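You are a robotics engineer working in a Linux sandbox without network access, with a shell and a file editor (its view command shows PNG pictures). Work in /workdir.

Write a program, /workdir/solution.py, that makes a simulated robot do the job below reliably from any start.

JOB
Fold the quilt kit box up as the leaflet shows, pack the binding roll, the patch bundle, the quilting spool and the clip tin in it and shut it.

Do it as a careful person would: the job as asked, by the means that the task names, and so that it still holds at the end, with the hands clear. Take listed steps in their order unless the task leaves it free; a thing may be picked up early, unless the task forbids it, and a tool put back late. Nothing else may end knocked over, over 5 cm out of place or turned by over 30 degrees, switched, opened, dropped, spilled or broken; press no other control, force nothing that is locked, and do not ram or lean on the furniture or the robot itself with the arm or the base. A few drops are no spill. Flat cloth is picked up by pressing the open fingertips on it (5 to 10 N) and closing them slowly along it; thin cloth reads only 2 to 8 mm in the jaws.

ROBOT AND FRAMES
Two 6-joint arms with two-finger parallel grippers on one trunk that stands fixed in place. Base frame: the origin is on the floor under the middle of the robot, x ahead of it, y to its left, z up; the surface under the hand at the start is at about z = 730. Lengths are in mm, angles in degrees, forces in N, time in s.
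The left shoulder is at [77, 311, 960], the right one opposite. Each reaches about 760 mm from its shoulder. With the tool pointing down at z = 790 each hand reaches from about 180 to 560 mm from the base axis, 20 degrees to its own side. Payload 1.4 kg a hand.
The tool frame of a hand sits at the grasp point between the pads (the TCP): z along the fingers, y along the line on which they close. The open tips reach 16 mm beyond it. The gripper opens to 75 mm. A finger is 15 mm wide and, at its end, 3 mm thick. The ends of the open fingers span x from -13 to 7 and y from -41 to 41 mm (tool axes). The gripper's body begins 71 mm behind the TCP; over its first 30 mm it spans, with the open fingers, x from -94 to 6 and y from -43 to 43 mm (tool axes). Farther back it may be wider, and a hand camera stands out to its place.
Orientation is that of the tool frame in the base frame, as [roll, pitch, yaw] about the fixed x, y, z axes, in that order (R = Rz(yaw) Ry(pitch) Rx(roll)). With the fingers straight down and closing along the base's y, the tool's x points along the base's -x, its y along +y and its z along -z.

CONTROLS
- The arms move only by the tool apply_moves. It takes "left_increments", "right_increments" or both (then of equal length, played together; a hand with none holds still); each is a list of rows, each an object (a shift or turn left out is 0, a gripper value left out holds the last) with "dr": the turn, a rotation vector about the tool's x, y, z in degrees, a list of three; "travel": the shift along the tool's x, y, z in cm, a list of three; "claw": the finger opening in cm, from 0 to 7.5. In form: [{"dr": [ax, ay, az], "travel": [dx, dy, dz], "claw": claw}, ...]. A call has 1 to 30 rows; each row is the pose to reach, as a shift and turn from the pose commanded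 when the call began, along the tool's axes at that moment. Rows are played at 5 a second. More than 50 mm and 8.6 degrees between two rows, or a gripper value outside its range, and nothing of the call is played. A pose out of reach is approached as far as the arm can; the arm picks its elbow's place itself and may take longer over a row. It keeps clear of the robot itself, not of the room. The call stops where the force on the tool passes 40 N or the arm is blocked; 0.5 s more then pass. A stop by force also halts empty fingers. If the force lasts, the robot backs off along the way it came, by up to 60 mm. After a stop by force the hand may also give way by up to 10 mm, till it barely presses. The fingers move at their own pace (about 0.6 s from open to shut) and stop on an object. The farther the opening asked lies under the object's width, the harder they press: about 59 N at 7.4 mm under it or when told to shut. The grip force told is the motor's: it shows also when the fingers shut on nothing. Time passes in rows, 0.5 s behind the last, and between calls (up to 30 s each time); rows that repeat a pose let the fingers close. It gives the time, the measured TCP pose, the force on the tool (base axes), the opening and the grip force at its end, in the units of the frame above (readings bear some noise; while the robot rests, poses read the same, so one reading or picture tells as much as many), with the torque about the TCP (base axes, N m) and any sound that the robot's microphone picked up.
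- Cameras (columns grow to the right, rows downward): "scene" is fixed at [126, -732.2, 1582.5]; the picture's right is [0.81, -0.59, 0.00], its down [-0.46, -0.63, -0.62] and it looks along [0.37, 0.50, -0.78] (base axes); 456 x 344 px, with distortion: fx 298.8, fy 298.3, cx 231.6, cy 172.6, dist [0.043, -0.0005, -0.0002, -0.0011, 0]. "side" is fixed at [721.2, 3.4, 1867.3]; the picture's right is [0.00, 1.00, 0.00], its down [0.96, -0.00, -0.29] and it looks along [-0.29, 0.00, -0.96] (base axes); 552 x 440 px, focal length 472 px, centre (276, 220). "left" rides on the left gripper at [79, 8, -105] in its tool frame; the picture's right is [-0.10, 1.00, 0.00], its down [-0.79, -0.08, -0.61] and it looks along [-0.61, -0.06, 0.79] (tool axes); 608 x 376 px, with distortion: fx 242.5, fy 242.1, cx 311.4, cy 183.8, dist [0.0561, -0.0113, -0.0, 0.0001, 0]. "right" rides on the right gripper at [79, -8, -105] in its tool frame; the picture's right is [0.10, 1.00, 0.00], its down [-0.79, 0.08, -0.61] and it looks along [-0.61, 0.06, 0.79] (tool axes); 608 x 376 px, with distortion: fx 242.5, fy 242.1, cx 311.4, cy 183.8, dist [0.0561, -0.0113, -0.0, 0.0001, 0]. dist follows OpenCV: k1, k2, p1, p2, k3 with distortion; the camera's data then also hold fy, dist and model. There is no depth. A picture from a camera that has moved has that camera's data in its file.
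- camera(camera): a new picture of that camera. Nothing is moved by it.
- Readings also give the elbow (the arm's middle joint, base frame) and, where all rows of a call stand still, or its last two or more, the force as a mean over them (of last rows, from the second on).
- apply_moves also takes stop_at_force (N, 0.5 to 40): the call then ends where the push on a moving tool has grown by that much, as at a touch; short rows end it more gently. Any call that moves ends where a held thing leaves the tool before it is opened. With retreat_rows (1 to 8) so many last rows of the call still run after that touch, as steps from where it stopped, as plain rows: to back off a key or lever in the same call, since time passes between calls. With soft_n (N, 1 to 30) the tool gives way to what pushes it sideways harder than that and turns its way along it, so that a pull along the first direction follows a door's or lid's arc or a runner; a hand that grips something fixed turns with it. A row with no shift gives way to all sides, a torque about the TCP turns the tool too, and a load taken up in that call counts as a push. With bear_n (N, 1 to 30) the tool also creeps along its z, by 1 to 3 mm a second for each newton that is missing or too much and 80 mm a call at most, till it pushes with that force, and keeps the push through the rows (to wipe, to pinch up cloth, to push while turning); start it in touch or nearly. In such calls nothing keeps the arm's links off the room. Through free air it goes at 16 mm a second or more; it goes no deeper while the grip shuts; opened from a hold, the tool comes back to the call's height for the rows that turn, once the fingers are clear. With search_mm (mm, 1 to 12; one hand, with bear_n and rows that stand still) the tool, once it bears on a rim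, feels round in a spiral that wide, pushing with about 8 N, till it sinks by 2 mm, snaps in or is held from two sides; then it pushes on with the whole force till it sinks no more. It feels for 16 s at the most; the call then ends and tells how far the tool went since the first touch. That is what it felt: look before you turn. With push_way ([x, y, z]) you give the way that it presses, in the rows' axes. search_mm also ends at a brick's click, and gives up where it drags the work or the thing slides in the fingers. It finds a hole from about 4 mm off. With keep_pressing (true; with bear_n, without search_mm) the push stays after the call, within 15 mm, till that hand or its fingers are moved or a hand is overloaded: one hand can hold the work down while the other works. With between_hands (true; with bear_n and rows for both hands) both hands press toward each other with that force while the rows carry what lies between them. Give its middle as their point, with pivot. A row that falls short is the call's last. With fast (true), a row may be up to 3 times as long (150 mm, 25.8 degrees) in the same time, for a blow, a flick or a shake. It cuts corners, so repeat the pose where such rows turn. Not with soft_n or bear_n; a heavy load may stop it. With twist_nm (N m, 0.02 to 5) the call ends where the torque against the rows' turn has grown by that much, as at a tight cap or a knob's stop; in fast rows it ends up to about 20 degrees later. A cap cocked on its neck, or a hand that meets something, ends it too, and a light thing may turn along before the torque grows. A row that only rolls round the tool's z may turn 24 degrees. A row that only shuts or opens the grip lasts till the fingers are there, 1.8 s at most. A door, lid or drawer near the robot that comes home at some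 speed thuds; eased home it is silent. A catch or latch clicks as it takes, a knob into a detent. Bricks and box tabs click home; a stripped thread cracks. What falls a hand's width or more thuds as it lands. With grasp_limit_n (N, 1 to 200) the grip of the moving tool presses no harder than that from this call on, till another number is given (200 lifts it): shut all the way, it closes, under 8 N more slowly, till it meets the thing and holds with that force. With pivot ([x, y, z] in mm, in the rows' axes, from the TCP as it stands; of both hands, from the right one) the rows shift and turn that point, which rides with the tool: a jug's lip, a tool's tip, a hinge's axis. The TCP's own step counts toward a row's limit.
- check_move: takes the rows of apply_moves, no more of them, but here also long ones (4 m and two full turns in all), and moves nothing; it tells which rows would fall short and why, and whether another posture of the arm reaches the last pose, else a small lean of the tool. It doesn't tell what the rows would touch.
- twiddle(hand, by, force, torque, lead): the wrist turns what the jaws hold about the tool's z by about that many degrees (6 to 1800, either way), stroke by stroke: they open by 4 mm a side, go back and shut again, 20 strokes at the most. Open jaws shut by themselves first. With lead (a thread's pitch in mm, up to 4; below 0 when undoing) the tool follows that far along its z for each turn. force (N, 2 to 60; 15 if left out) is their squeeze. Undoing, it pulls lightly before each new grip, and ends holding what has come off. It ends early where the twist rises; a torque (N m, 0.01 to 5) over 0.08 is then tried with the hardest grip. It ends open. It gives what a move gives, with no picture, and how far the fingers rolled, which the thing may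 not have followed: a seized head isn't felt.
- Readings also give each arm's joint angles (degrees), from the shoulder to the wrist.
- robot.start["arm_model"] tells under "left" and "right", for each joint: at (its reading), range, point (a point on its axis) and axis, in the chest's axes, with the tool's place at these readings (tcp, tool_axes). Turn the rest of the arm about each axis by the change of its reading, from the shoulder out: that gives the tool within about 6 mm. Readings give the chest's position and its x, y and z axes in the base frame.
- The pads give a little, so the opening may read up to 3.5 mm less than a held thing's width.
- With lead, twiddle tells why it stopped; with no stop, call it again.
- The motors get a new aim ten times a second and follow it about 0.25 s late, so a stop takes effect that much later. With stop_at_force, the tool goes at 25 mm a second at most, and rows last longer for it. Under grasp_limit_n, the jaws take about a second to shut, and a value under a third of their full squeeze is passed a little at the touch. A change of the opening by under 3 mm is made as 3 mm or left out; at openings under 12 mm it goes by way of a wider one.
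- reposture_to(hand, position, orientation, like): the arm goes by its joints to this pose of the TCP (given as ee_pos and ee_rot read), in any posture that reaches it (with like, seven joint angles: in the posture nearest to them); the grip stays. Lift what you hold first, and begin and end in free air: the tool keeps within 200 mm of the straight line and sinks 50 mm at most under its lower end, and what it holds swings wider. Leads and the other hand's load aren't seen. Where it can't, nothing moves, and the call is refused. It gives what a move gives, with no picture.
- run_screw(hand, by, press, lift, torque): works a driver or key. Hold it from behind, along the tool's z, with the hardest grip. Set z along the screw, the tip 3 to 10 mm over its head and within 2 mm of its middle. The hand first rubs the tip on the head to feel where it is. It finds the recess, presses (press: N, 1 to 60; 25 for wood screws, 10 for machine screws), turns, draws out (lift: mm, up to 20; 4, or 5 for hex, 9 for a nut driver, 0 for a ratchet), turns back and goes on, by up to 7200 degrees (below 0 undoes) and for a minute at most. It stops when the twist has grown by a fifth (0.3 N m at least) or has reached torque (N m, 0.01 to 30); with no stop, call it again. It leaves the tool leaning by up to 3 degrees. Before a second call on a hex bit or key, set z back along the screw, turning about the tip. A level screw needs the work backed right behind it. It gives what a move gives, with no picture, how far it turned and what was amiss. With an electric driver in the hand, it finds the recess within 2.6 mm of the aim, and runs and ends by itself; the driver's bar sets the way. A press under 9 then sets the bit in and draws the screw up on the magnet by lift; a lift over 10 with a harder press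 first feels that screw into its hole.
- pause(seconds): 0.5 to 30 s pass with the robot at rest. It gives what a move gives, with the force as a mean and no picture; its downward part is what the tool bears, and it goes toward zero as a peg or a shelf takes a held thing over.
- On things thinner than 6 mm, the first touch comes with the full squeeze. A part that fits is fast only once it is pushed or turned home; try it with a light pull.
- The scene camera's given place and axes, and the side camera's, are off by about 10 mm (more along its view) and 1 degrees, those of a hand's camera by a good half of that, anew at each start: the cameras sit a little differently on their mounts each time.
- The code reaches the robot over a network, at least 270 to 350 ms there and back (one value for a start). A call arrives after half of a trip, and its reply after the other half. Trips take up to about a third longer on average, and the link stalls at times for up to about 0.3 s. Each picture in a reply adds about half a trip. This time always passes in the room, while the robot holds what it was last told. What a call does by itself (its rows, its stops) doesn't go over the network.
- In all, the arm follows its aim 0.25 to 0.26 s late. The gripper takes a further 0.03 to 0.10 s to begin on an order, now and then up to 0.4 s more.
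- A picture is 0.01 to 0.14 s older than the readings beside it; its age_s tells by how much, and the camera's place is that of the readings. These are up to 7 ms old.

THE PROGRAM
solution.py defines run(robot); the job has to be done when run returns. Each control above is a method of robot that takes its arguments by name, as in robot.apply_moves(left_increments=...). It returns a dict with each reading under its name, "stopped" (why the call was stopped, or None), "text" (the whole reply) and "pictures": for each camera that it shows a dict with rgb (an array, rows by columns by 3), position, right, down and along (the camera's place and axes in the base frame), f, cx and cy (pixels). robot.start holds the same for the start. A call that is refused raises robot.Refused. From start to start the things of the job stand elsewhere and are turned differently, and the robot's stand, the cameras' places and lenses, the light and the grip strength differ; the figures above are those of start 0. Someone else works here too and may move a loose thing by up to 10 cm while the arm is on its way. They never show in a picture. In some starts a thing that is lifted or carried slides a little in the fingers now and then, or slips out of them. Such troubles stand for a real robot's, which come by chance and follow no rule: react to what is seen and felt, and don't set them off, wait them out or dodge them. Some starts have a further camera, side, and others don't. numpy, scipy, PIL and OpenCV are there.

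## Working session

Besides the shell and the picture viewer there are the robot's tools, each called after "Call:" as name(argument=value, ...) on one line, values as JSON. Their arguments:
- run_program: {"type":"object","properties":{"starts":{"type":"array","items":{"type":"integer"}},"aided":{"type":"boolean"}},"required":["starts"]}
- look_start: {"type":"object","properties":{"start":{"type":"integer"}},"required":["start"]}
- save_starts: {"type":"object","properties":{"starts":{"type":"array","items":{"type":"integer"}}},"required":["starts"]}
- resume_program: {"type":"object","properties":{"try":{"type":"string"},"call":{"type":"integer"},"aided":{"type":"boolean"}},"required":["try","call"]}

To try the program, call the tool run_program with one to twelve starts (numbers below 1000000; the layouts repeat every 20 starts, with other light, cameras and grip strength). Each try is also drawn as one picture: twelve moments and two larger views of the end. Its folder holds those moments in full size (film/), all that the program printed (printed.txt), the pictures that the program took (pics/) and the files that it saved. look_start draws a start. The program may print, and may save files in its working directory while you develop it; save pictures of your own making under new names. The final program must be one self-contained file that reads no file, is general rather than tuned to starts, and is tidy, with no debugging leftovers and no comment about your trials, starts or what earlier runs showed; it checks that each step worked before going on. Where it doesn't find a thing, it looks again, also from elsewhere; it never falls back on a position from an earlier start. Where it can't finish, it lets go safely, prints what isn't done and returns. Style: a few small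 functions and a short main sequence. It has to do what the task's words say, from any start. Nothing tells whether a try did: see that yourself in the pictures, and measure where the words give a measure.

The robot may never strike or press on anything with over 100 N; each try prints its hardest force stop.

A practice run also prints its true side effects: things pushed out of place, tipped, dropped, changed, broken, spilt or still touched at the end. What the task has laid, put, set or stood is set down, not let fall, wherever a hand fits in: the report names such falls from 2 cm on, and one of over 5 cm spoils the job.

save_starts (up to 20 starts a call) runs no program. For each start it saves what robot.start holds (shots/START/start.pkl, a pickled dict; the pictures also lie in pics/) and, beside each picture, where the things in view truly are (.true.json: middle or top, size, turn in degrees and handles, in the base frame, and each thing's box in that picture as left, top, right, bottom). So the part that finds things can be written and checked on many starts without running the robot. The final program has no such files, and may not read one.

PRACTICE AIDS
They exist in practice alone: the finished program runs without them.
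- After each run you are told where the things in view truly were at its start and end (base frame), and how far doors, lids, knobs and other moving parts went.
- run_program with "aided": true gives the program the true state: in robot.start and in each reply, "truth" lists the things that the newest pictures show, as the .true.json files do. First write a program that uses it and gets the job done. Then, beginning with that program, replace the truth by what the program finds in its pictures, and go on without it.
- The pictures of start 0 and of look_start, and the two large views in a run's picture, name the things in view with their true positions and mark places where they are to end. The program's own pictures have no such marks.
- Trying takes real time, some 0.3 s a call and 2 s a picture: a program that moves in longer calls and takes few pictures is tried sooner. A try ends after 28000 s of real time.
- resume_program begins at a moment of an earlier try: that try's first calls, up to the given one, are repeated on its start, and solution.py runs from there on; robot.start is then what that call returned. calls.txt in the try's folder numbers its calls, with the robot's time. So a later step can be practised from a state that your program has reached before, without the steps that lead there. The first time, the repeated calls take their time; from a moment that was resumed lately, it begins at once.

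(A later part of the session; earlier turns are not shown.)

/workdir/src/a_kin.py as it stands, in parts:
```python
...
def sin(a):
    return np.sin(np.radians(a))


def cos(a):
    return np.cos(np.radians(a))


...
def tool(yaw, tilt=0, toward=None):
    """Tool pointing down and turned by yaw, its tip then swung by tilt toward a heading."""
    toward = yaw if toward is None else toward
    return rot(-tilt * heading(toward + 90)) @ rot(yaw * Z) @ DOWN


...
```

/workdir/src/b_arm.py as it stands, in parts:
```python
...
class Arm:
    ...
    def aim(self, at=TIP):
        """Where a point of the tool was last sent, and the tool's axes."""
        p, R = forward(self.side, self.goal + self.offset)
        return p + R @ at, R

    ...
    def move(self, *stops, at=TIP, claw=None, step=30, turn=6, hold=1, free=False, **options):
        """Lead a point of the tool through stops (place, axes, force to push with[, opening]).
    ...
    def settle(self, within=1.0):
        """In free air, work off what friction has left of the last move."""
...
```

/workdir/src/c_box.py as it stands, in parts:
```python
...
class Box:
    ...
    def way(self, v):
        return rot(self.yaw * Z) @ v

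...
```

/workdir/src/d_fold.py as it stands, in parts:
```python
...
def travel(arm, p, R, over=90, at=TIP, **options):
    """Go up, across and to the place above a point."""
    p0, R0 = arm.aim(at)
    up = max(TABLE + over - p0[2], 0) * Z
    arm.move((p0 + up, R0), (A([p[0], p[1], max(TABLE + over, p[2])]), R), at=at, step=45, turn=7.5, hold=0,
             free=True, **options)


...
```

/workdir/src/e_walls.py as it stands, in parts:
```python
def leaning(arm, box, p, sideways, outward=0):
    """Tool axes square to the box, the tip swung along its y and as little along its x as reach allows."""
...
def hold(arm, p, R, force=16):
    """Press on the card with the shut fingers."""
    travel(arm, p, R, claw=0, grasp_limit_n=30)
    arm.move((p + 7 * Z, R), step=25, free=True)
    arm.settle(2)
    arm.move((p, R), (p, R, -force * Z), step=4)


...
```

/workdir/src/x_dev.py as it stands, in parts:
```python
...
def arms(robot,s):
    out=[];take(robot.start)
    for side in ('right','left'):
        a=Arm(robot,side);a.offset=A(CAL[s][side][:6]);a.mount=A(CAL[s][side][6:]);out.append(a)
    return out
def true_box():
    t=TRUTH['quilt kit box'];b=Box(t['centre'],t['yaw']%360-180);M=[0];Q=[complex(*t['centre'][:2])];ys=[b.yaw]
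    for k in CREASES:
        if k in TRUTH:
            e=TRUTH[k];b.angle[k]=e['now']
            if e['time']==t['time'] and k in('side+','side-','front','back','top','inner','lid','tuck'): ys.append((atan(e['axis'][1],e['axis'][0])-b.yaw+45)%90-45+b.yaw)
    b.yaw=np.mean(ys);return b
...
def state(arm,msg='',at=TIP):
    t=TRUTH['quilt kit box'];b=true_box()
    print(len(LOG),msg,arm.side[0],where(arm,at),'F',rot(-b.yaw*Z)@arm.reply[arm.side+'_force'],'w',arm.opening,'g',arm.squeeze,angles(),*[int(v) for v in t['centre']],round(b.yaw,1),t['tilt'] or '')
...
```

```bash
cd /workdir && cat main.txt && cat src/a_kin.py src/b_arm.py
```

```text
def main(robot):
    R,L=arms(robot,16)
    L.move((A([250,400,950.]),tool(0)))
    b=true_box()
    if not raise_flap(R,b,'side-',-20,1,Box([395,b.centre[1]],0)): return
    if not raise_flap(R,b,'side+',20,-1): return
    for k in range(3):
        c=Crease(true_box(),'inner',-25,1);pinch(R,c,14 if k else 10);tip_up(R,c,45 if k else 28)
    travel(R,true_box()(0,-60,0),tool(0));state(R,'pre')
    b=true_box();p=b(0,168,3)
    hold(L,p,leaning(L,b,p,-40));state(L,'hold')
    for ear in ('back ear-','back ear+','front ear+','front ear-'):
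        fold_ear(R,true_box(),ear)
    let_go(L);state(L,'end')
import cv2
import numpy as np
from scipy.optimize import least_squares
from scipy.spatial.transform import Rotation

A = np.array
X, Y, Z = np.eye(3)
TABLE = 730.0
TIP = A([0, 0, 16.0])
DOWN = np.diag([-1.0, 1, -1])
WRIST = A([44, 0, 166.3])
SIGN = {'right': 1, 'left': -1}
LOW = A([-148, -88, 2, -88, 2, -118.0])
HIGH = A([173, 118, 175, 88, 178, 118.0])
STIFF = A([1.4, 1.4, 1.4, 0.22, 0.2, 0.2])


def sin(a):
    return np.sin(np.radians(a))


def cos(a):
    return np.cos(np.radians(a))


def atan(y, x):
    return np.degrees(np.arctan2(y, x))


def norm(v):
    return np.linalg.norm(v, axis=-1)


def rot(v):
    """Rotation matrix of a rotation vector in degrees."""
    return cv2.Rodrigues(np.radians(A(v, float)))[0]


def unrot(R):
    return np.degrees(Rotation.from_matrix(R).as_rotvec())


def heading(a):
    return A([cos(a), sin(a), 0])


def tool(yaw, tilt=0, toward=None):
    """Tool pointing down and turned by yaw, its tip then swung by tilt toward a heading."""
    toward = yaw if toward is None else toward
    return rot(-tilt * heading(toward + 90)) @ rot(yaw * Z) @ DOWN


def shoulder(side):
    return A([60, -300.0 * SIGN[side], 960])


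def chain(side, q):
    """Joint origins, joint axes, TCP and tool axes of an arm."""
    s, base = SIGN[side], shoulder(side)
    R = rot(s * q[0] * Z)
    p1 = base + 20 * R[:, 0]
    p2 = p1 + R @ rot(q[1] * Y) @ [0, 0, 264]
    p3 = p2 + R @ rot((q[1] + q[2]) * Y) @ [-60, 0, 245]
    R4 = R @ rot((q[1] + q[2] + q[3]) * Y)
    wrist = p3 + 74 * R4[:, 2]
    T = R4 @ rot(s * (q[4] - 90) * X) @ rot(s * q[5] * Z)
    axes = A([s * Z, R[:, 1], R[:, 1], R[:, 1], s * R4[:, 0], s * T[:, 2]])
    return A([base, p1, p2, p3, wrist, wrist]), axes, wrist + T @ WRIST, T


def forward(side, q):
    return chain(side, q)[2:]


def inverse(side, p, T):
    """Joint angles for a TCP pose, and the least room left to full stretch or a joint's end."""
    s, w = SIGN[side], p - T @ WRIST - shoulder(side)
    a = atan(w[1], w[0])
    M = rot(-a * Z) @ T
    pitch = atan(M[0, 2], M[2, 2]) % 360
    r, h = np.hypot(w[0], w[1]) - 20 - 74 * sin(pitch), w[2] - 74 * cos(pitch)
    d, upper, fore = np.hypot(r, h), 264, np.hypot(60, 245)
    bend = np.degrees(np.arccos(np.clip((d * d - upper ** 2 - fore ** 2) / (2 * upper * fore), -1, 1)))
    q2 = atan(r, h) - atan(fore * sin(bend), upper + fore * cos(bend))
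    q3 = bend + atan(60, 245)
    q5 = 90 - s * np.degrees(np.arcsin(np.clip(M[1, 2], -1, 1)))
    q = A([s * a, q2, q3, pitch - q2 - q3, q5, s * atan(M[1, 0], M[1, 1])])
    return q, min(upper + fore - d, (q - LOW).min(), (HIGH - q).min())


def drag(side, q):
    """How far friction lets each joint trail its command: rising (row 0) and falling (row 1)."""
    points, axes, tcp, T = chain(side, q)
    out = np.cross(axes[1], Z)
    r = points @ out
    hand = 1.6 * (r[4] - r[1:3]) + 0.7 * (T @ [10, 0, 70] @ out)
    g2 = abs(0.75 * (r[2] - r[1]) + (r[2] + r[3]) / 2 - r[1] + hand[0]) * 9.8e-3
    g3 = abs((r[3] - r[2]) / 2 + hand[1]) * 9.8e-3
    return A([[0.3, 0.3 + 0.09 * g2, 0.1 + 0.15 * g3, 0.7, 0.8, 0.75],
              [0.3, 0.45 + 0.11 * g2, 0.15 + 0.2 * g3, 0.8, 0.8, 0.75]])


class Arm:
    """One arm, commanded by its joints so that friction, sag under a push and offsets are allowed for."""

    def __init__(self, robot, side):
        self.robot, self.side = robot, side
        self.offset, self.mount, self.gain = np.zeros(6), np.zeros(6), np.ones((2, 6))
        self.read(robot.start)
        self.restart()

    def read(self, reply):
        side = self.side
        self.reply, self.opening = reply, reply[side + '_opening']
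        self.squeeze = reply[side + '_gripper_force']
        q = np.delete(A(reply[side + '_joint angles']), 2)
        points, axes, p, R = chain(side, q)
        seen = Rotation.from_euler('xyz', reply[side + '_ee_rot'], degrees=True).as_matrix()
        J = np.r_[np.radians(np.cross(axes, p - points)).T, axes.T, np.eye(6)]
        error = np.r_[reply[side + '_ee_pos'] - p, unrot(seen @ R.T), np.zeros(6)]
        self.q = q + np.linalg.lstsq(J, error, rcond=None)[0]

    def restart(self):
        """Make the place where the arm stands its commanded one."""
        p, R = forward(self.side, self.q)
        self.cmd, self.goal, self.lead, self.push = self.q, self.q, np.zeros(6), np.zeros(3)
        angles = Rotation.from_matrix(R).as_euler('xyz', degrees=True)
        try:
            self.read(self.robot.reposture_to(hand=self.side, position=p.tolist(), orientation=angles.tolist(),
                                              like=np.insert(self.q, 2, 0).tolist()))
        except self.robot.Refused:
            pass

    def pose(self, at=TIP):
        """Where a point of the tool is, and the tool's axes."""
        p, R = forward(self.side, self.q + self.offset)
        return p + R @ at, R

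    def aim(self, at=TIP):
        """Where a point of the tool was last sent, and the tool's axes."""
        p, R = forward(self.side, self.goal + self.offset)
        return p + R @ at, R

    def solve(self, p, R, at=TIP):
        q, room = inverse(self.side, p - R @ at, R)
        return q - self.offset, room

    def lag(self, q, lead):
        d = drag(self.side, q) * self.gain
        return lead * np.where(lead > 0, d[0], d[1])

    def learn(self, moved):
        d = drag(self.side, self.q)
        for j in np.flatnonzero(moved):
            k = int(self.lead[j] < 0)
            seen = (self.cmd[j] - self.q[j]) * np.sign(self.lead[j]) / d[k, j]
            self.gain[k, j] += 0.5 * (np.clip(seen, 0.4, 1.8) - self.gain[k, j])

    def play(self, cmds, claws, **options):
        """Play joint commands, one or more rows each. False if the robot cut them short."""
        rows, last = [], self.cmd
        for cmd, claw in zip(cmds, claws):
            (p0, R0), (p1, R1) = forward(self.side, last), forward(self.side, cmd)
            n = int(max(norm(p1 - p0) / 46, norm(unrot(R0.T @ R1)) / 7.8)) + 1
            rows += [(last + (cmd - last) * (i + 1) / n, claw) for i in range(n)]
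            last = cmd
        for i in range(0, len(rows), 30):
            p0, R0 = forward(self.side, self.cmd)
            steps = []
            for self.cmd, claw in rows[i:i + 30]:
                p, R = forward(self.side, self.cmd)
                steps.append({'dr': unrot(R0.T @ R).tolist(), 'travel': (R0.T @ (p - p0) / 10).tolist()})
                if claw is not None:
                    steps[-1]['claw'] = float(np.clip(claw, 0, 75)) / 10
            self.read(self.robot.apply_moves(**{self.side + '_increments': steps}, **options))
            note(self)
            if self.reply['stopped'] or 'out of reach' in self.reply['text']:
                self.restart()
                return False
        return True

    def move(self, *stops, at=TIP, claw=None, step=30, turn=6, hold=1, free=False, **options):
        """Lead a point of the tool through stops (place, axes, force to push with[, opening]).

        A stop may leave out the force. With an opening, the fingers follow it and 'at' is a function of it.
        """
        width = self.opening
        point = at if callable(at) else lambda w: at
        (p0, R0), f0, start = self.aim(point(width)), self.push, self.q
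        run, cmds, claws = np.zeros(6), [], []
        for p1, R1, *rest in stops:
            f1 = rest[0] + np.zeros(3) if rest else np.zeros(3)
            w1 = rest[1] if len(rest) > 1 else width
            v = unrot(R0.T @ R1)
            n = int(max(norm(p1 - p0) / step, norm(v) / turn, norm(f1 - f0) / 4, abs(w1 - width) / 8) - 0.01) + 1
            for k in np.arange(1, n + 1) / n:
                p, w = p0 + (p1 - p0) * k, width + (w1 - width) * k
                q, room = self.solve(p, R0 @ rot(v * k), point(w))
                if room < 1 and k == 1: print('REACH', self.side, p, q, room)
                points, axes = chain(self.side, q + self.offset)[:2]
                torque = np.cross(axes, p - points) @ (f0 + (f1 - f0) * k) / 1000
                d = q - self.goal
                run = np.where(run * d > 0, run + d, d)
                self.lead, self.goal = np.clip(self.lead + d / 0.15, -1, 1), q
                cmds.append(np.clip(q + 0.93 * self.lag(q, self.lead) + torque / STIFF, LOW + 0.5, HIGH - 0.5))
                claws.append(w if len(rest) > 1 else claw)
            p0, R0, f0, width = p1, R1, f1, w1
        self.push = f0
        done = self.play(cmds + cmds[-1:] * hold, claws + claws[-1:] * hold, **options)
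        if done and free:
            self.learn((abs(run) > 0.6) & (abs(self.q - start) > 0.2) & (abs(self.lead) > 0.9))
        return done

    def settle(self, within=1.0):
        """In free air, work off what friction has left of the last move."""
        for _ in range(3):
            (p, R), (p1, R1) = self.pose(), self.aim()
            if norm(p - p1) < within and norm(unrot(R.T @ R1)) < within:
                return
            error, start = self.goal - self.q, self.q
            way, off = np.sign(error), abs(error) > [0.05, 0.06, 0.06, 0.12, 0.15, 0.3]
            lag = abs(self.lag(self.goal, way))
            lead = np.maximum(0.8 * lag, np.minimum((self.cmd - self.q) * way, 1.5 * lag) - 0.25 * abs(error))
            cmd, self.lead = np.where(off, self.goal + way * lead, self.cmd), np.where(off, way, self.lead)
            self.play([(self.cmd + cmd) / 2, cmd, cmd], [None] * 3)
            self.learn(off & ((self.q - start) * way > 0.12))

    def grip(self, width, force=200):
        self.play([self.cmd] * 2, [width] * 2, grasp_limit_n=float(force))
```

```bash
cd /workdir && cat src/c_box.py src/d_fold.py src/e_walls.py src/x_dev.py; cat mk.sh p.sh; ls runs | tail -5; ls runs/031_start16
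```

```text
# The blank lying flat, y toward its front wall: each panel's parent, a point of its crease, its outward way.
CARD = 3.0
CREASES = {'front': ('base', 84.2 * Y, Y), 'top': ('front', 134.2 * Y, Y), 'inner': ('top', 140.9 * Y, Y),
           'back': ('base', -84.2 * Y, -Y), 'lid': ('back', -134.3 * Y, -Y), 'tuck': ('lid', -294 * Y, -Y)}
for hand, way in (('-', -X), ('+', X)):
    CREASES['side' + hand] = ('base', 93.5 * way, way)
    CREASES['front ear' + hand] = ('side' + hand, 80.8 * Y + 118 * way, Y)
    CREASES['back ear' + hand] = ('side' + hand, -80.8 * Y + 118 * way, -Y)
    CREASES['wing' + hand] = ('lid', 88.9 * way - 230 * Y, way)


class Box:
    """Place of the box and the angles of its creases."""

    def __init__(self, centre, yaw):
        self.centre, self.yaw, self.angle = A([centre[0], centre[1], TABLE]), yaw, dict.fromkeys(CREASES, 0.0)

    def way(self, v):
        return rot(self.yaw * Z) @ v

    def __call__(self, x, y, z):
        return self.centre + self.way([x, y, z])

    def frame(self, panel, angle=None):
        """Rotation and shift that take a panel from the flat blank's middle plane into the room."""
        if panel == 'base':
            return rot(self.yaw * Z), self.centre + CARD / 2 * Z
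        parent, point, out = CREASES[panel]
        R, p = self.frame(parent, angle)
        fold = rot(np.cross(out, Z) * (angle or {}).get(panel, self.angle[panel]))
        return R @ fold, p + R @ (point - fold @ point)

    def on(self, panel, point, angle=None):
        R, p = self.frame(panel, angle)
        return p + A(point) @ R.T


WIDTH = {'side': 50.5, 'wing': 42.6, 'tuck': 43.7, 'inner': 46.9}


class Crease:
    """Tool poses about a crease that lies on the table: one finger inside it, the other beyond its flap."""

    def __init__(self, box, flap, along, hand):
        _, point, out = CREASES[flap]
        self.out, self.hand = box.way(out), hand
        self.axis = np.cross(self.out, Z)
        self.point = box(*point) + CARD * Z + along * self.axis
        self.width = WIDTH[flap.strip('+-')]

    def axes(self, roll):
        y = self.hand * self.out
        return rot(self.axis * roll) @ np.c_[np.cross(Z, y), y, -Z]

    def inner_tip(self, opening):
        return TIP - self.hand * opening / 2 * Y

    def most_roll(self, arm, p, at, most):
        return next((roll for roll in range(most, 10, -2) if arm.solve(p, self.axes(roll), at)[1] > 3), 10)


def travel(arm, p, R, over=90, at=TIP, **options):
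    """Go up, across and to the place above a point."""
    p0, R0 = arm.aim(at)
    up = max(TABLE + over - p0[2], 0) * Z
    arm.move((p0 + up, R0), (A([p[0], p[1], max(TABLE + over, p[2])]), R), at=at, step=45, turn=7.5, hold=0,
             free=True, **options)


def pinch(arm, c, force):
    """Press one fingertip on a flap's root and close the other on its edge."""
    wide, root = c.width + 11, c.point - 4 * c.out
    travel(arm, root, c.axes(-3), 55, c.inner_tip(wide), claw=wide, grasp_limit_n=200)
    arm.move((root + 8 * Z, c.axes(-3)), at=c.inner_tip(wide), step=20, free=True)
    arm.settle()
    arm.move((root, c.axes(-3)), (root, c.axes(-3), -18 * Z), at=c.inner_tip(wide), step=3)
    arm.move((root, c.axes(-3), -18 * Z - 2 * c.out), at=c.inner_tip(c.width), claw=c.width - 24, hold=6, grasp_limit_n=force)
    state(arm, 'pinch', c.inner_tip(arm.opening))


def tip_up(arm, c, most):
    """Roll the hand about the pinched flap's root, and let the flap go."""
    wide, root, push = c.width + 11, c.point - 4 * c.out, arm.push
    for roll in np.linspace(0, c.most_roll(arm, root, c.inner_tip(arm.opening), most), 4)[1:]:
        if arm.squeeze < 2 or not arm.move((root, c.axes(roll), push), at=c.inner_tip(arm.opening), turn=3, hold=0):
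            break
    state(arm, f'roll {roll:.0f}', c.inner_tip(arm.opening))
    arm.move((root, arm.aim()[1], push / 3, wide), (root + 10 * Z, c.axes(0), 0, wide), at=c.inner_tip, hold=0, grasp_limit_n=200)


def clamp(arm, c):
    """Shut on a pinched flap, rising so that its edge stays put on the pad and the tips end clear of the crease."""
    start = np.degrees(np.arccos(min((arm.opening + 1) / c.width, 0.94)))
    deep, root = c.width * sin(start), c.point - 2 * c.out
    arm.move((root, c.axes(0), -3 * Z), at=c.inner_tip(arm.opening))
    arm.move(*[(root + (c.width * sin(a) - deep) * Z, c.axes(0), -2 * Z, deep * cos(a) / sin(a))
               for a in np.linspace(start, 90, 8)[1:]], at=c.inner_tip, hold=4, grasp_limit_n=60)
    state(arm, f'clamp {start:.0f}')
    return 1 < arm.opening < 6


def overbend(arm, c):
    """Bend a flap held by its faces so far that it springs back to about upright."""
    hinge = c.point - CARD / 2 * Z
    at = TIP + (arm.pose()[0] - hinge)[2] * Z
    arm.move((hinge + Z, c.axes(0)), at=at, step=15, turn=3)
    state(arm, 'dragged', at)
    top = c.most_roll(arm, hinge, at, 58)
    arm.move((hinge, c.axes(15), -3 * Z), (hinge, c.axes(top), -4 * Z), at=at, turn=4)
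    state(arm, f'bend {top}', at)
    arm.move((hinge, c.axes(0), -2 * Z), (hinge, c.axes(-10)), at=at, hold=0)
    arm.grip(30)
    arm.move((hinge + 50 * Z, c.axes(-10)), at=at)
    state(arm, 'done')


def raise_flap(arm, box, flap, along, hand, goal=None):
    for k in range(7):
        c = Crease(true_box(), flap, along, hand)
        pinch(arm, c, 14 if k else 10)
        if k < 2 or arm.opening > 0.89 * c.width:
            tip_up(arm, c, 48 if k else 28)
        elif clamp(arm, c):
            overbend(arm, Crease(goal or true_box(), flap, along, hand))
            return True
    return False


def leaning(arm, box, p, sideways, outward=0):
    """Tool axes square to the box, the tip swung along its y and as little along its x as reach allows."""
    for out in range(outward, 45, 3):
        R = rot(box.way(-out * Y)) @ rot(box.way(sideways * X)) @ tool(box.yaw)
        if arm.solve(p, R)[1] > 12 or norm((p - shoulder(arm.side))[:2]) < 400:
            break
    return R


def hold(arm, p, R, force=16):
    """Press on the card with the shut fingers."""
    travel(arm, p, R, claw=0, grasp_limit_n=30)
    arm.move((p + 7 * Z, R), step=25, free=True)
    arm.settle(2)
    arm.move((p, R), (p, R, -force * Z), step=4)


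def let_go(arm, up=90):
    p, R = arm.aim()
    arm.move((p, R), (p + up * Z, R), hold=0)


def fold_ear(arm, box, ear):
    """Sweep an ear round with the shut fingers."""
    _, point, out = CREASES[ear]
    end, hand = out[1], np.sign(point[0])
    start = box(146 if hand > 0 else -162, end * 116, 27)
    R = leaning(arm, box, start, 15 if end > 0 else 0, 18 if hand > 0 else 0)
    stops = [(box(hand * (100 - 42 * sin(a)), end * (83 + 42 * cos(a)), 27), R,
              box.way([-hand * cos(a), -end * sin(a), 0]) * min(a / 60 + 0.3, 1.5)) for a in range(0, 141, 20)]
    travel(arm, start, R, claw=0, grasp_limit_n=30)
    arm.move((start, R), step=20, free=True)
    arm.move(*stops, hold=2)
    state(arm, ear)
    arm.move(stops[-3][:2], (stops[-3][0] + 60 * Z, R), hold=0)
    state(arm, 'done')


import pickle
np.set_printoptions(precision=1,suppress=True,linewidth=170)
LOG=[];TRUTH={}
NAMES={'front wall':'front','wall top':'top','inner wall':'inner','back wall':'back','lid':'lid','lid flap':'tuck'}
for a_,b_ in (('right','-'),('left','+')): NAMES.update({a_+' side':'side'+b_,a_+' front ear':'front ear'+b_,a_+' back ear':'back ear'+b_,a_+' lid wing':'wing'+b_})
def take(o):
    for t in o.get('truth') or []: TRUTH[NAMES.get(t['name'][14:],t['name']) if t['name'].startswith('quilt kit box') else t['name']]=dict(t,time=o.get('clock',0))
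def note(arm):
    o=arm.reply;take(o);LOG.append(dict(side=arm.side,cmd=arm.cmd,goal=arm.goal,o={k:v for k,v in o.items() if k!='pictures'}))
    ex=[l[:230] for l in o['text'].split('\n') if not l.startswith(('clock','left_','right_','chest','left joints','right joints','stops so far'))]
    if ex: print('!',len(LOG),arm.side,ex)
CAL={8:dict(right=[-0.29,0.29,0.1,-0.11,0.68,1.46,7.56,-5.45,-1.23,-0.02,-0.59,0.14],left=[-0.11,-0.14,0.96,-0.32,0.17,2.79,5.1,-8.34,8.41,0.35,-0.66,0.12]),
7:dict(right=[-1.18,-0.38,1.51,-1.29,-1.88,0.75,-4.66,-0.32,3.74,0.45,0.36,0.02],left=[-0.54,0.83,-0.52,1.28,-0.23,1.86,3.96,1.71,-6.64,-0.61,-0.19,-0.09]),
16:dict(right=[-0.77,0.78,-1.24,1.93,-0.53,0.25,1.7,-3.45,0.92,0.29,0.17,0.07],left=[0.65,-0.3,1.62,-2.01,1.51,0.9,0.05,-7.38,4.06,-0.58,-0.41,0.13])}
def arms(robot,s):
    out=[];take(robot.start)
    for side in ('right','left'):
        a=Arm(robot,side);a.offset=A(CAL[s][side][:6]);a.mount=A(CAL[s][side][6:]);out.append(a)
    return out
def true_box():
    t=TRUTH['quilt kit box'];b=Box(t['centre'],t['yaw']%360-180);M=[0];Q=[complex(*t['centre'][:2])];ys=[b.yaw]
    for k in CREASES:
        if k in TRUTH:
            e=TRUTH[k];b.angle[k]=e['now']
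            if e['time']==t['time'] and k in('side+','side-','front','back','top','inner','lid','tuck'): ys.append((atan(e['axis'][1],e['axis'][0])-b.yaw+45)%90-45+b.yaw)
    b.yaw=np.mean(ys);return b
SAID={}
def angles():
    ch=[k for k in CREASES if k in TRUTH and abs(TRUTH[k]['now']-SAID.get(k,0))>1.5]
    for k in ch: SAID[k]=TRUTH[k]['now']
    return ' '.join(f"{k}={SAID[k]:.0f}" for k in ch)
def where(arm,at=TIP):
    b=true_box();return rot(-b.yaw*Z)@(arm.pose(at)[0]-b.centre)
def state(arm,msg='',at=TIP):
    t=TRUTH['quilt kit box'];b=true_box()
    print(len(LOG),msg,arm.side[0],where(arm,at),'F',rot(-b.yaw*Z)@arm.reply[arm.side+'_force'],'w',arm.opening,'g',arm.squeeze,angles(),*[int(v) for v in t['centre']],round(b.yaw,1),t['tilt'] or '')
def run(robot):
    import sys
    out=sys.stdout;sys.stdout=open('out.txt','w')
    try: main(robot)
    finally: pickle.dump(LOG,open('log.pkl','wb'));sys.stdout.close();sys.stdout=out
#!/bin/bash
cd /workdir; (cat src/[a-x]_*.py; cat) > solution.py; python3 -m py_compile solution.py
#!/bin/bash
# print latest run's output compactly
d=$(ls -d /workdir/runs/* | tail -${3:-1} | head -1); echo $d; sed -e 's/  */ /g; s/\[ /[/g' $d/out.txt | cut -c1-${2:-150} | sed -n "${1:-1,200}p"
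027_start16
028_start16
029_start16
030_start16
031_start16
calls.txt
film
film.png
log.pkl
out.txt
pics
printed.txt
solution.py
```

```bash
cd /workdir && ./p.sh 1,200 170; ls runs/031_start16/film runs/031_start16/pics | head -40
```

```text
/workdir/runs/031_start16
6 pinch r [-92.3 -18. 0.9] F [-7. -0.9 18.5] w 52.3 g 7.8 430 -170 731 -4.0 
9 roll 28 r [-97.4 -19.7 1.2] F [-5.3 -0.9 13.8] w 26.1 g 0.1 side-=8 431 -169 731 -4.0 
15 pinch r [-92.4 -19.9 1.2] F [-5.4 -1.4 19. ] w 51.1 g 11.8 429 -169 731 -4.0 
18 roll 44 r [-96. -22.2 1.5] F [-9.4 -2. 17.7] w 45.6 g 11.7 side-=55 431 -169 731 -4.0 
24 pinch r [-94.2 -17.5 1.3] F [-6.4 0.2 19.7] w 45.6 g 10.3 side-=24 429 -169 731 -3.5 
27 roll 44 r [-94.9 -20.3 2.2] F [-10.1 -2.6 17.2] w 40.6 g 9.1 side-=75 430 -169 731 -3.5 
35 pinch r [-95.1 -22.1 1.3] F [-3.7 -1.2 18.1] w 34.3 g 3.6 side-=43 427 -168 731 -3.4 
! 36 right ['stopped in row 3 (right hand): the held thing left the tool; the commanded pose is now the measured one']
37 clamp 46 r [-95.2 -22.8 16. ] F [-6.2 -2. 2.4] w 2.3 g 28.9 side-=86 431 -165 736 -3.5 2
38 dragged r [-94.7 -20.4 1. ] F [4.3 1.7 -2. ] w 2.3 g 28.8 398 -171 735 -1.1 2
39 bend 46 r [-102.3 -23.5 -3.7] F [-6.7 -2.4 6.2] w 2.3 g 28.3 side-=132 411 -163 731 0.0 
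42 done r [-102.5 -21.1 66.7] F [0.2 -0.2 -3.3] w 30.4 g 0.1 side-=69 405 -169 732 -1.8 
49 pinch r [91.5 -17.7 -0.1] F [7.8 2.1 16.1] w 49.5 g 9.4 side+=2 405 -169 731 -1.8 
51 roll 28 r [93.5 -16.9 0.6] F [4.7 1.2 13.2] w 27.7 g 0.0 405 -170 732 -1.8 
59 pinch r [88.6 -15.6 -0.1] F [1.5 0.9 15.1] w 51.5 g 9.6 404 -167 731 -2.4 
62 roll 48 r [86.9 -14.9 -2.7] F [1.8 0.8 20.3] w 46.4 g 11.5 side+=53 402 -167 731 -2.4 
70 pinch r [90. -15.8 0.1] F [5.6 2. 14. ] w 46.4 g 9.5 side+=22 405 -167 731 -2.9 
73 roll 48 r [86. -15.2 -2.5] F [-0.3 1.3 21.8] w 41.7 g 11.1 side+=76 404 -167 731 -2.9 
81 pinch r [91.4 -15.9 -0.1] F [4.7 3. 15. ] w 35.9 g 3.6 side+=41 410 -165 731 -2.9 
! 82 right ['stopped in row 3 (right hand): the held thing left the tool; the commanded pose is now the measured one']
83 clamp 43 r [93. -15.2 7.7] F [9.3 2.4 -3.1] w 2.3 g 24.1 side+=87 400 -170 732 -3.4 
84 dragged r [94.3 -17.8 -0.1] F [9.3 4.4 -2.5] w 2.3 g 24.6 394 -173 732 -3.4 
85 bend 58 r [95.8 -16.6 3.5] F [-2.2 1.5 26.5] w 9.0 g 58.8 side+=134 394 -175 732 -2.2 
88 done r [91.3 -16.3 56.6] F [-0.3 0.4 -2.4] w 30.0 g 0.0 side+=73 402 -173 732 -2.9 
93 pinch r [3.5 130.4 1. ] F [5.2 6.7 14.5] w 56.6 g 9.8 380 -168 732 0.0 
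95 roll 28 r [4.3 133.7 1.5] F [2.2 3. 14. ] w 41.7 g 0.1 380 -169 732 0.0 
103 pinch r [-24.6 137.8 1.5] F [3.7 7.1 15. ] w 49.5 g 15.6 380 -169 732 0.0 
106 roll 45 r [-26.3 139. 0.6] F [2. 3.2 18.7] w 44.1 g 16.6 top=6 inner=42 380 -171 732 0.0 
114 pinch r [-21.5 136.4 1.6] F [3.4 6.1 15. ] w 49.1 g 10.4 top=0 inner=16 380 -171 732 0.0 
117 roll 45 r [-22. 138.8 0.9] F [0.3 2.6 20.4] w 42.5 g 13.9 top=4 inner=61 380 -173 732 0.0 
119 pre r [-2.2 -63.5 88.8] F [7.1 1.1 -1.3] w 57.7 g 0.1 top=-0 inner=28 380 -173 732 0.0 
123 hold l [-1.6 171.8 -3.9] F [-2.8 0.6 15.6] w 0.0 g 10.4 front=-3 top=-5 inner=8 380 -173 734 0.0 1
! 124 right ["right hand out of reach, approached as far as the arm can: row 5 (row 5: the arm would meet the robot's body; short by 15.0 mm and 0.0 degrees)"]
! 125 right ["right hand out of reach, approached as far as the arm can: row 1 (row 1: the arm would meet the robot's body; short by 14.0 mm and 1.0 degrees)"]
126 back ear- r [-135.7 -82.1 34.8] F [3.5 -8.8 3.6] w 0.0 g 0.1 front=1 inner=5 side-=50 397 -168 731 4.0 
127 done r [-75.7 -76.5 87. ] F [-0.7 0.5 -2. ] w 0.0 g 0.0 front=-3 side-=72 397 -168 733 4.0 1
130 back ear+ r [95.4 -52.2 35.8] F [-6.4 -3.2 0.9] w 0.0 g 0.0 side+=104 394 -168 733 3.4 
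131 done r [75.4 -68.9 86.7] F [-1.6 0.2 -3.7] w 0.0 g 0.0 side+=73 386 -170 734 1.1 
134 front ear+ r [97.8 61.3 36.9] F [-6.5 -0.9 2.5] w 0.0 g 0.7 top=-4 side-=69 side+=103 front ear+=4 376 -172 733 -2.2 1
135 done r [70.2 82. 88.8] F [-0.9 -1.1 -2.8] w 0.0 g 0.0 front=-1 side+=74 376 -172 732 -2.2 
138 front ear- r [-91.6 64.4 30.8] F [3.7 5. -0.5] w 0.0 g 0.1 side-=120 383 -175 731 -0.5 
139 done r [-54.6 86.1 90.7] F [0.2 -1. -1.7] w 0.0 g 0.1 side-=72 383 -175 732 -0.5 
140 end l [2. 167. 98.1] F [-0.4 -0.1 -2.2] w 0.0 g 11.0 top=-1 inner=14 side-=70 382 -173 732 0.0 
runs/031_start16/film:
00_0s.png
01_21s.png
02_39s.png
03_63s.png
04_81s.png
05_98s.png
06_116s.png
07_141s.png
08_167s.png
09_213s.png
10_255s.png
11_298s.png

runs/031_start16/pics:
000_left.json
000_left.png
000_right.json
000_right.png
000_scene.json
000_scene.png
000_side.json
000_side.png
```

View /workdir/runs/031_start16/film.png

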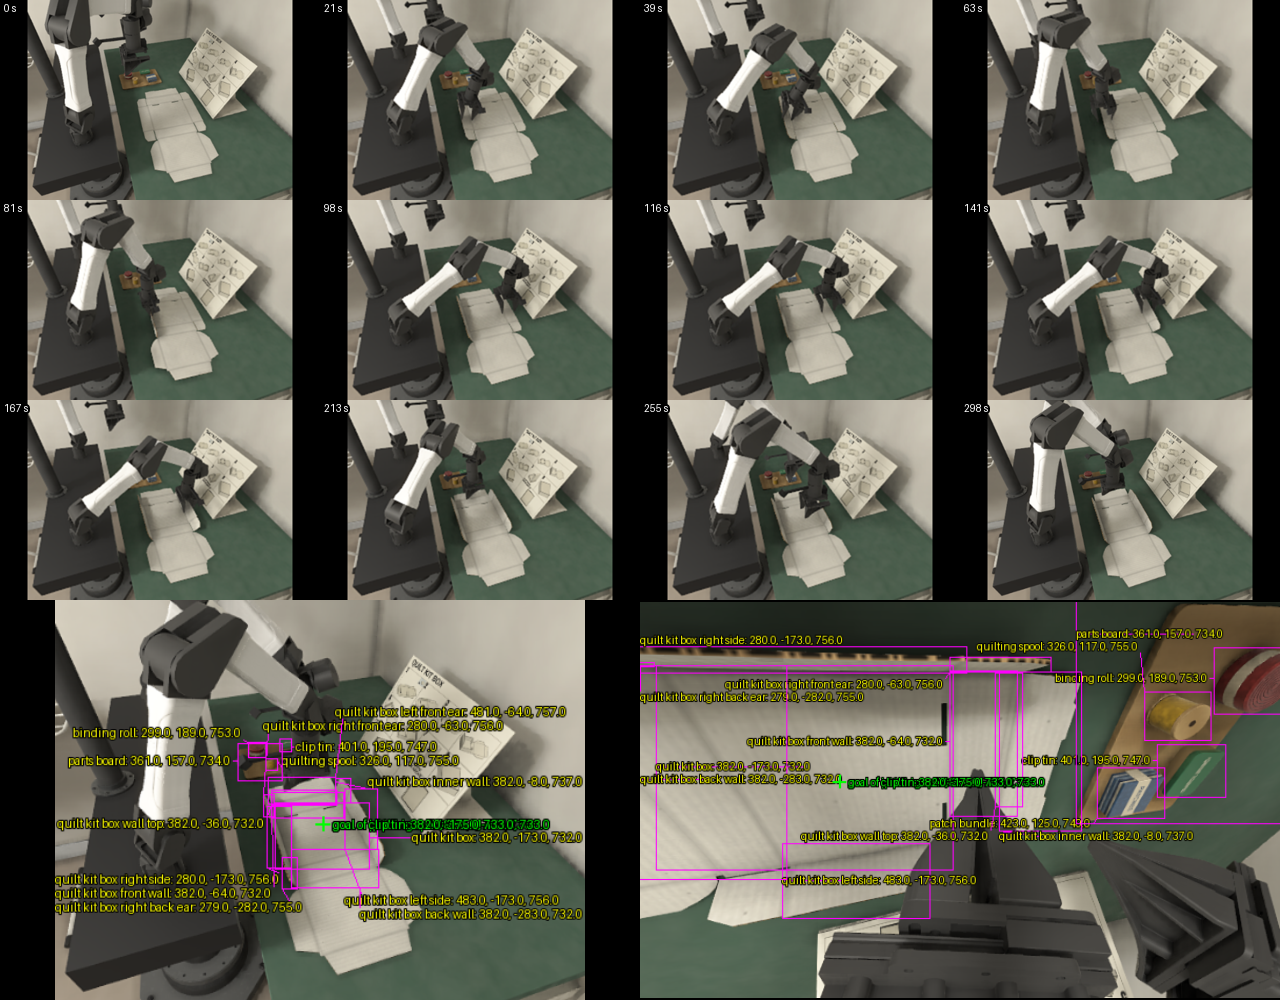

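```bash
cd /workdir && sed -n 120,140p runs/031_start16/calls.txt | cut -c1-150; python3 - <<'E'
import pickle
L=pickle.load(open('runs/031_start16/log.pkl','rb'))
for t in L[129]['o']['truth']:
    if 'ear' in t['name'] or 'side' in t['name'] or t['name']=='quilt kit box': print(t)
E
```

```text
120 240.3 s apply_moves
121 242.7 s apply_moves
122 245.9 s apply_moves
123 248.5 s apply_moves
124 255.0 s apply_moves
125 256.8 s apply_moves
126 258.2 s apply_moves
127 260.5 s apply_moves
128 262.4 s apply_moves
129 263.4 s reposture_to
130 264.4 s apply_moves
131 265.4 s reposture_to
132 268.6 s apply_moves
133 270.0 s apply_moves
134 272.2 s apply_moves
135 274.1 s apply_moves
136 277.1 s apply_moves
137 278.7 s apply_moves
138 280.7 s apply_moves
139 282.5 s apply_moves
140 285.6 s apply_moves
{'name': 'quilt kit box', 'centre': [394.0, -168.0, 733.0], 'size': [187.0, 168.0, 3.0], 'yaw': -177.0, 'tilt': 0, 'foot_top_z': [731.0, 735.0]}
{'name': 'quilt kit box inside', 'top': [394.0, -170.0, 734.0], 'size': [160.0, 131.0], 'yaw': -177.0}
{'name': 'quilt kit box left side', 'centre': [481.0, -163.0, 757.0], 'moves': 'turns', 'axis': [0.06, -1.0, 0.0], 'pivot': [487.0, -163.0, 733.0], 'now': 103.7, 'shut_open': [90.0, 0.0]}
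{'name': 'quilt kit box left back ear', 'centre': [487.0, -272.0, 756.0], 'handles': [[490.0, -293.0, 746.0]], 'moves': 'turns', 'axis': [0.24, 0.02, -0.97], 'pivot': [486.0, -244.0, 757.0], 'now': 1.3, 'shut_open': [90.0, 0.0]}
{'name': 'quilt kit box left front ear', 'centre': [476.0, -53.0, 758.0], 'handles': [[477.0, -30.0, 748.0]], 'moves': 'turns', 'axis': [-0.24, -0.02, 0.97], 'pivot': [477.0, -83.0, 758.0], 'now': -1.2, 'shut_open': [90.0, 0.0]}
{'name': 'quilt kit box right front ear', 'centre': [285.0, -64.0, 756.0], 'handles': [[286.0, -42.0, 753.0]], 'moves': 'turns', 'axis': [0.36, 0.02, -0.93], 'pivot': [287.0, -94.0, 757.0], 'now': -0.0, 'shut_open': [90.0, 0.0]}
```

```bash
cd /workdir && python3 - <<'E'
import json,glob,numpy as np
T={}
for f in glob.glob('shots/16/**/*.true.json',recursive=True):
    d=json.load(open(f))
    for t in (d if isinstance(d,list) else d.get('things',d.get('truth'))): T[t['name']]=t
b=T['quilt kit box'];a=np.radians(b['yaw']-180);R=np.array([[np.cos(a),np.sin(a),0],[-np.sin(a),np.cos(a),0],[0,0,1]])
for k,t in T.items():
    if 'handles' in t: print(k,[np.round(R@(np.array(h)-b['centre'])) for h in t['handles']],t.get('shut_open'))
E
cat > /tmp/m.txt <<'E'
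def main(robot):
    R,L=arms(robot,16)
    b=true_box();state(R,'s')
    p=b(0,168,3);hold(L,p,leaning(L,b,p,-40));state(L,'hold')
    for end,z,tilt in ((-1,14,0),(1,14,10)):
        b=true_box();hand=1
        start=b(135,end*128,z);T=tool(b.yaw,tilt)
        travel(R,start,T,claw=0,grasp_limit_n=30);R.move((start,T),step=20,free=True);R.settle();state(R,'start')
        for a in range(-10,141,15):
            R.move((b(hand*(104-46*sin(a)),end*(82+46*cos(a)),z+a/12),T,b.way([-hand*cos(a),-end*sin(a),0])*min(a/60+.3,1.5)));state(R,f'a{a}')
        p,T=R.aim();R.move((p+70*Z,T));state(R,'up')
E
./mk.sh < /tmp/m.txt
```

```text
quilt kit box right front ear [array([-114.,  133.,    0.])] [90.0, 0.0]
quilt kit box right back ear [array([-114., -130.,    0.])] [90.0, 0.0]
quilt kit box inner wall [array([  1., 183.,   0.])] [90.0, 0.0]
quilt kit box right lid wing [array([-123., -227.,    0.])] [90.0, 0.0]
quilt kit box left front ear [array([109., 132.,   0.])] [90.0, 0.0]
```

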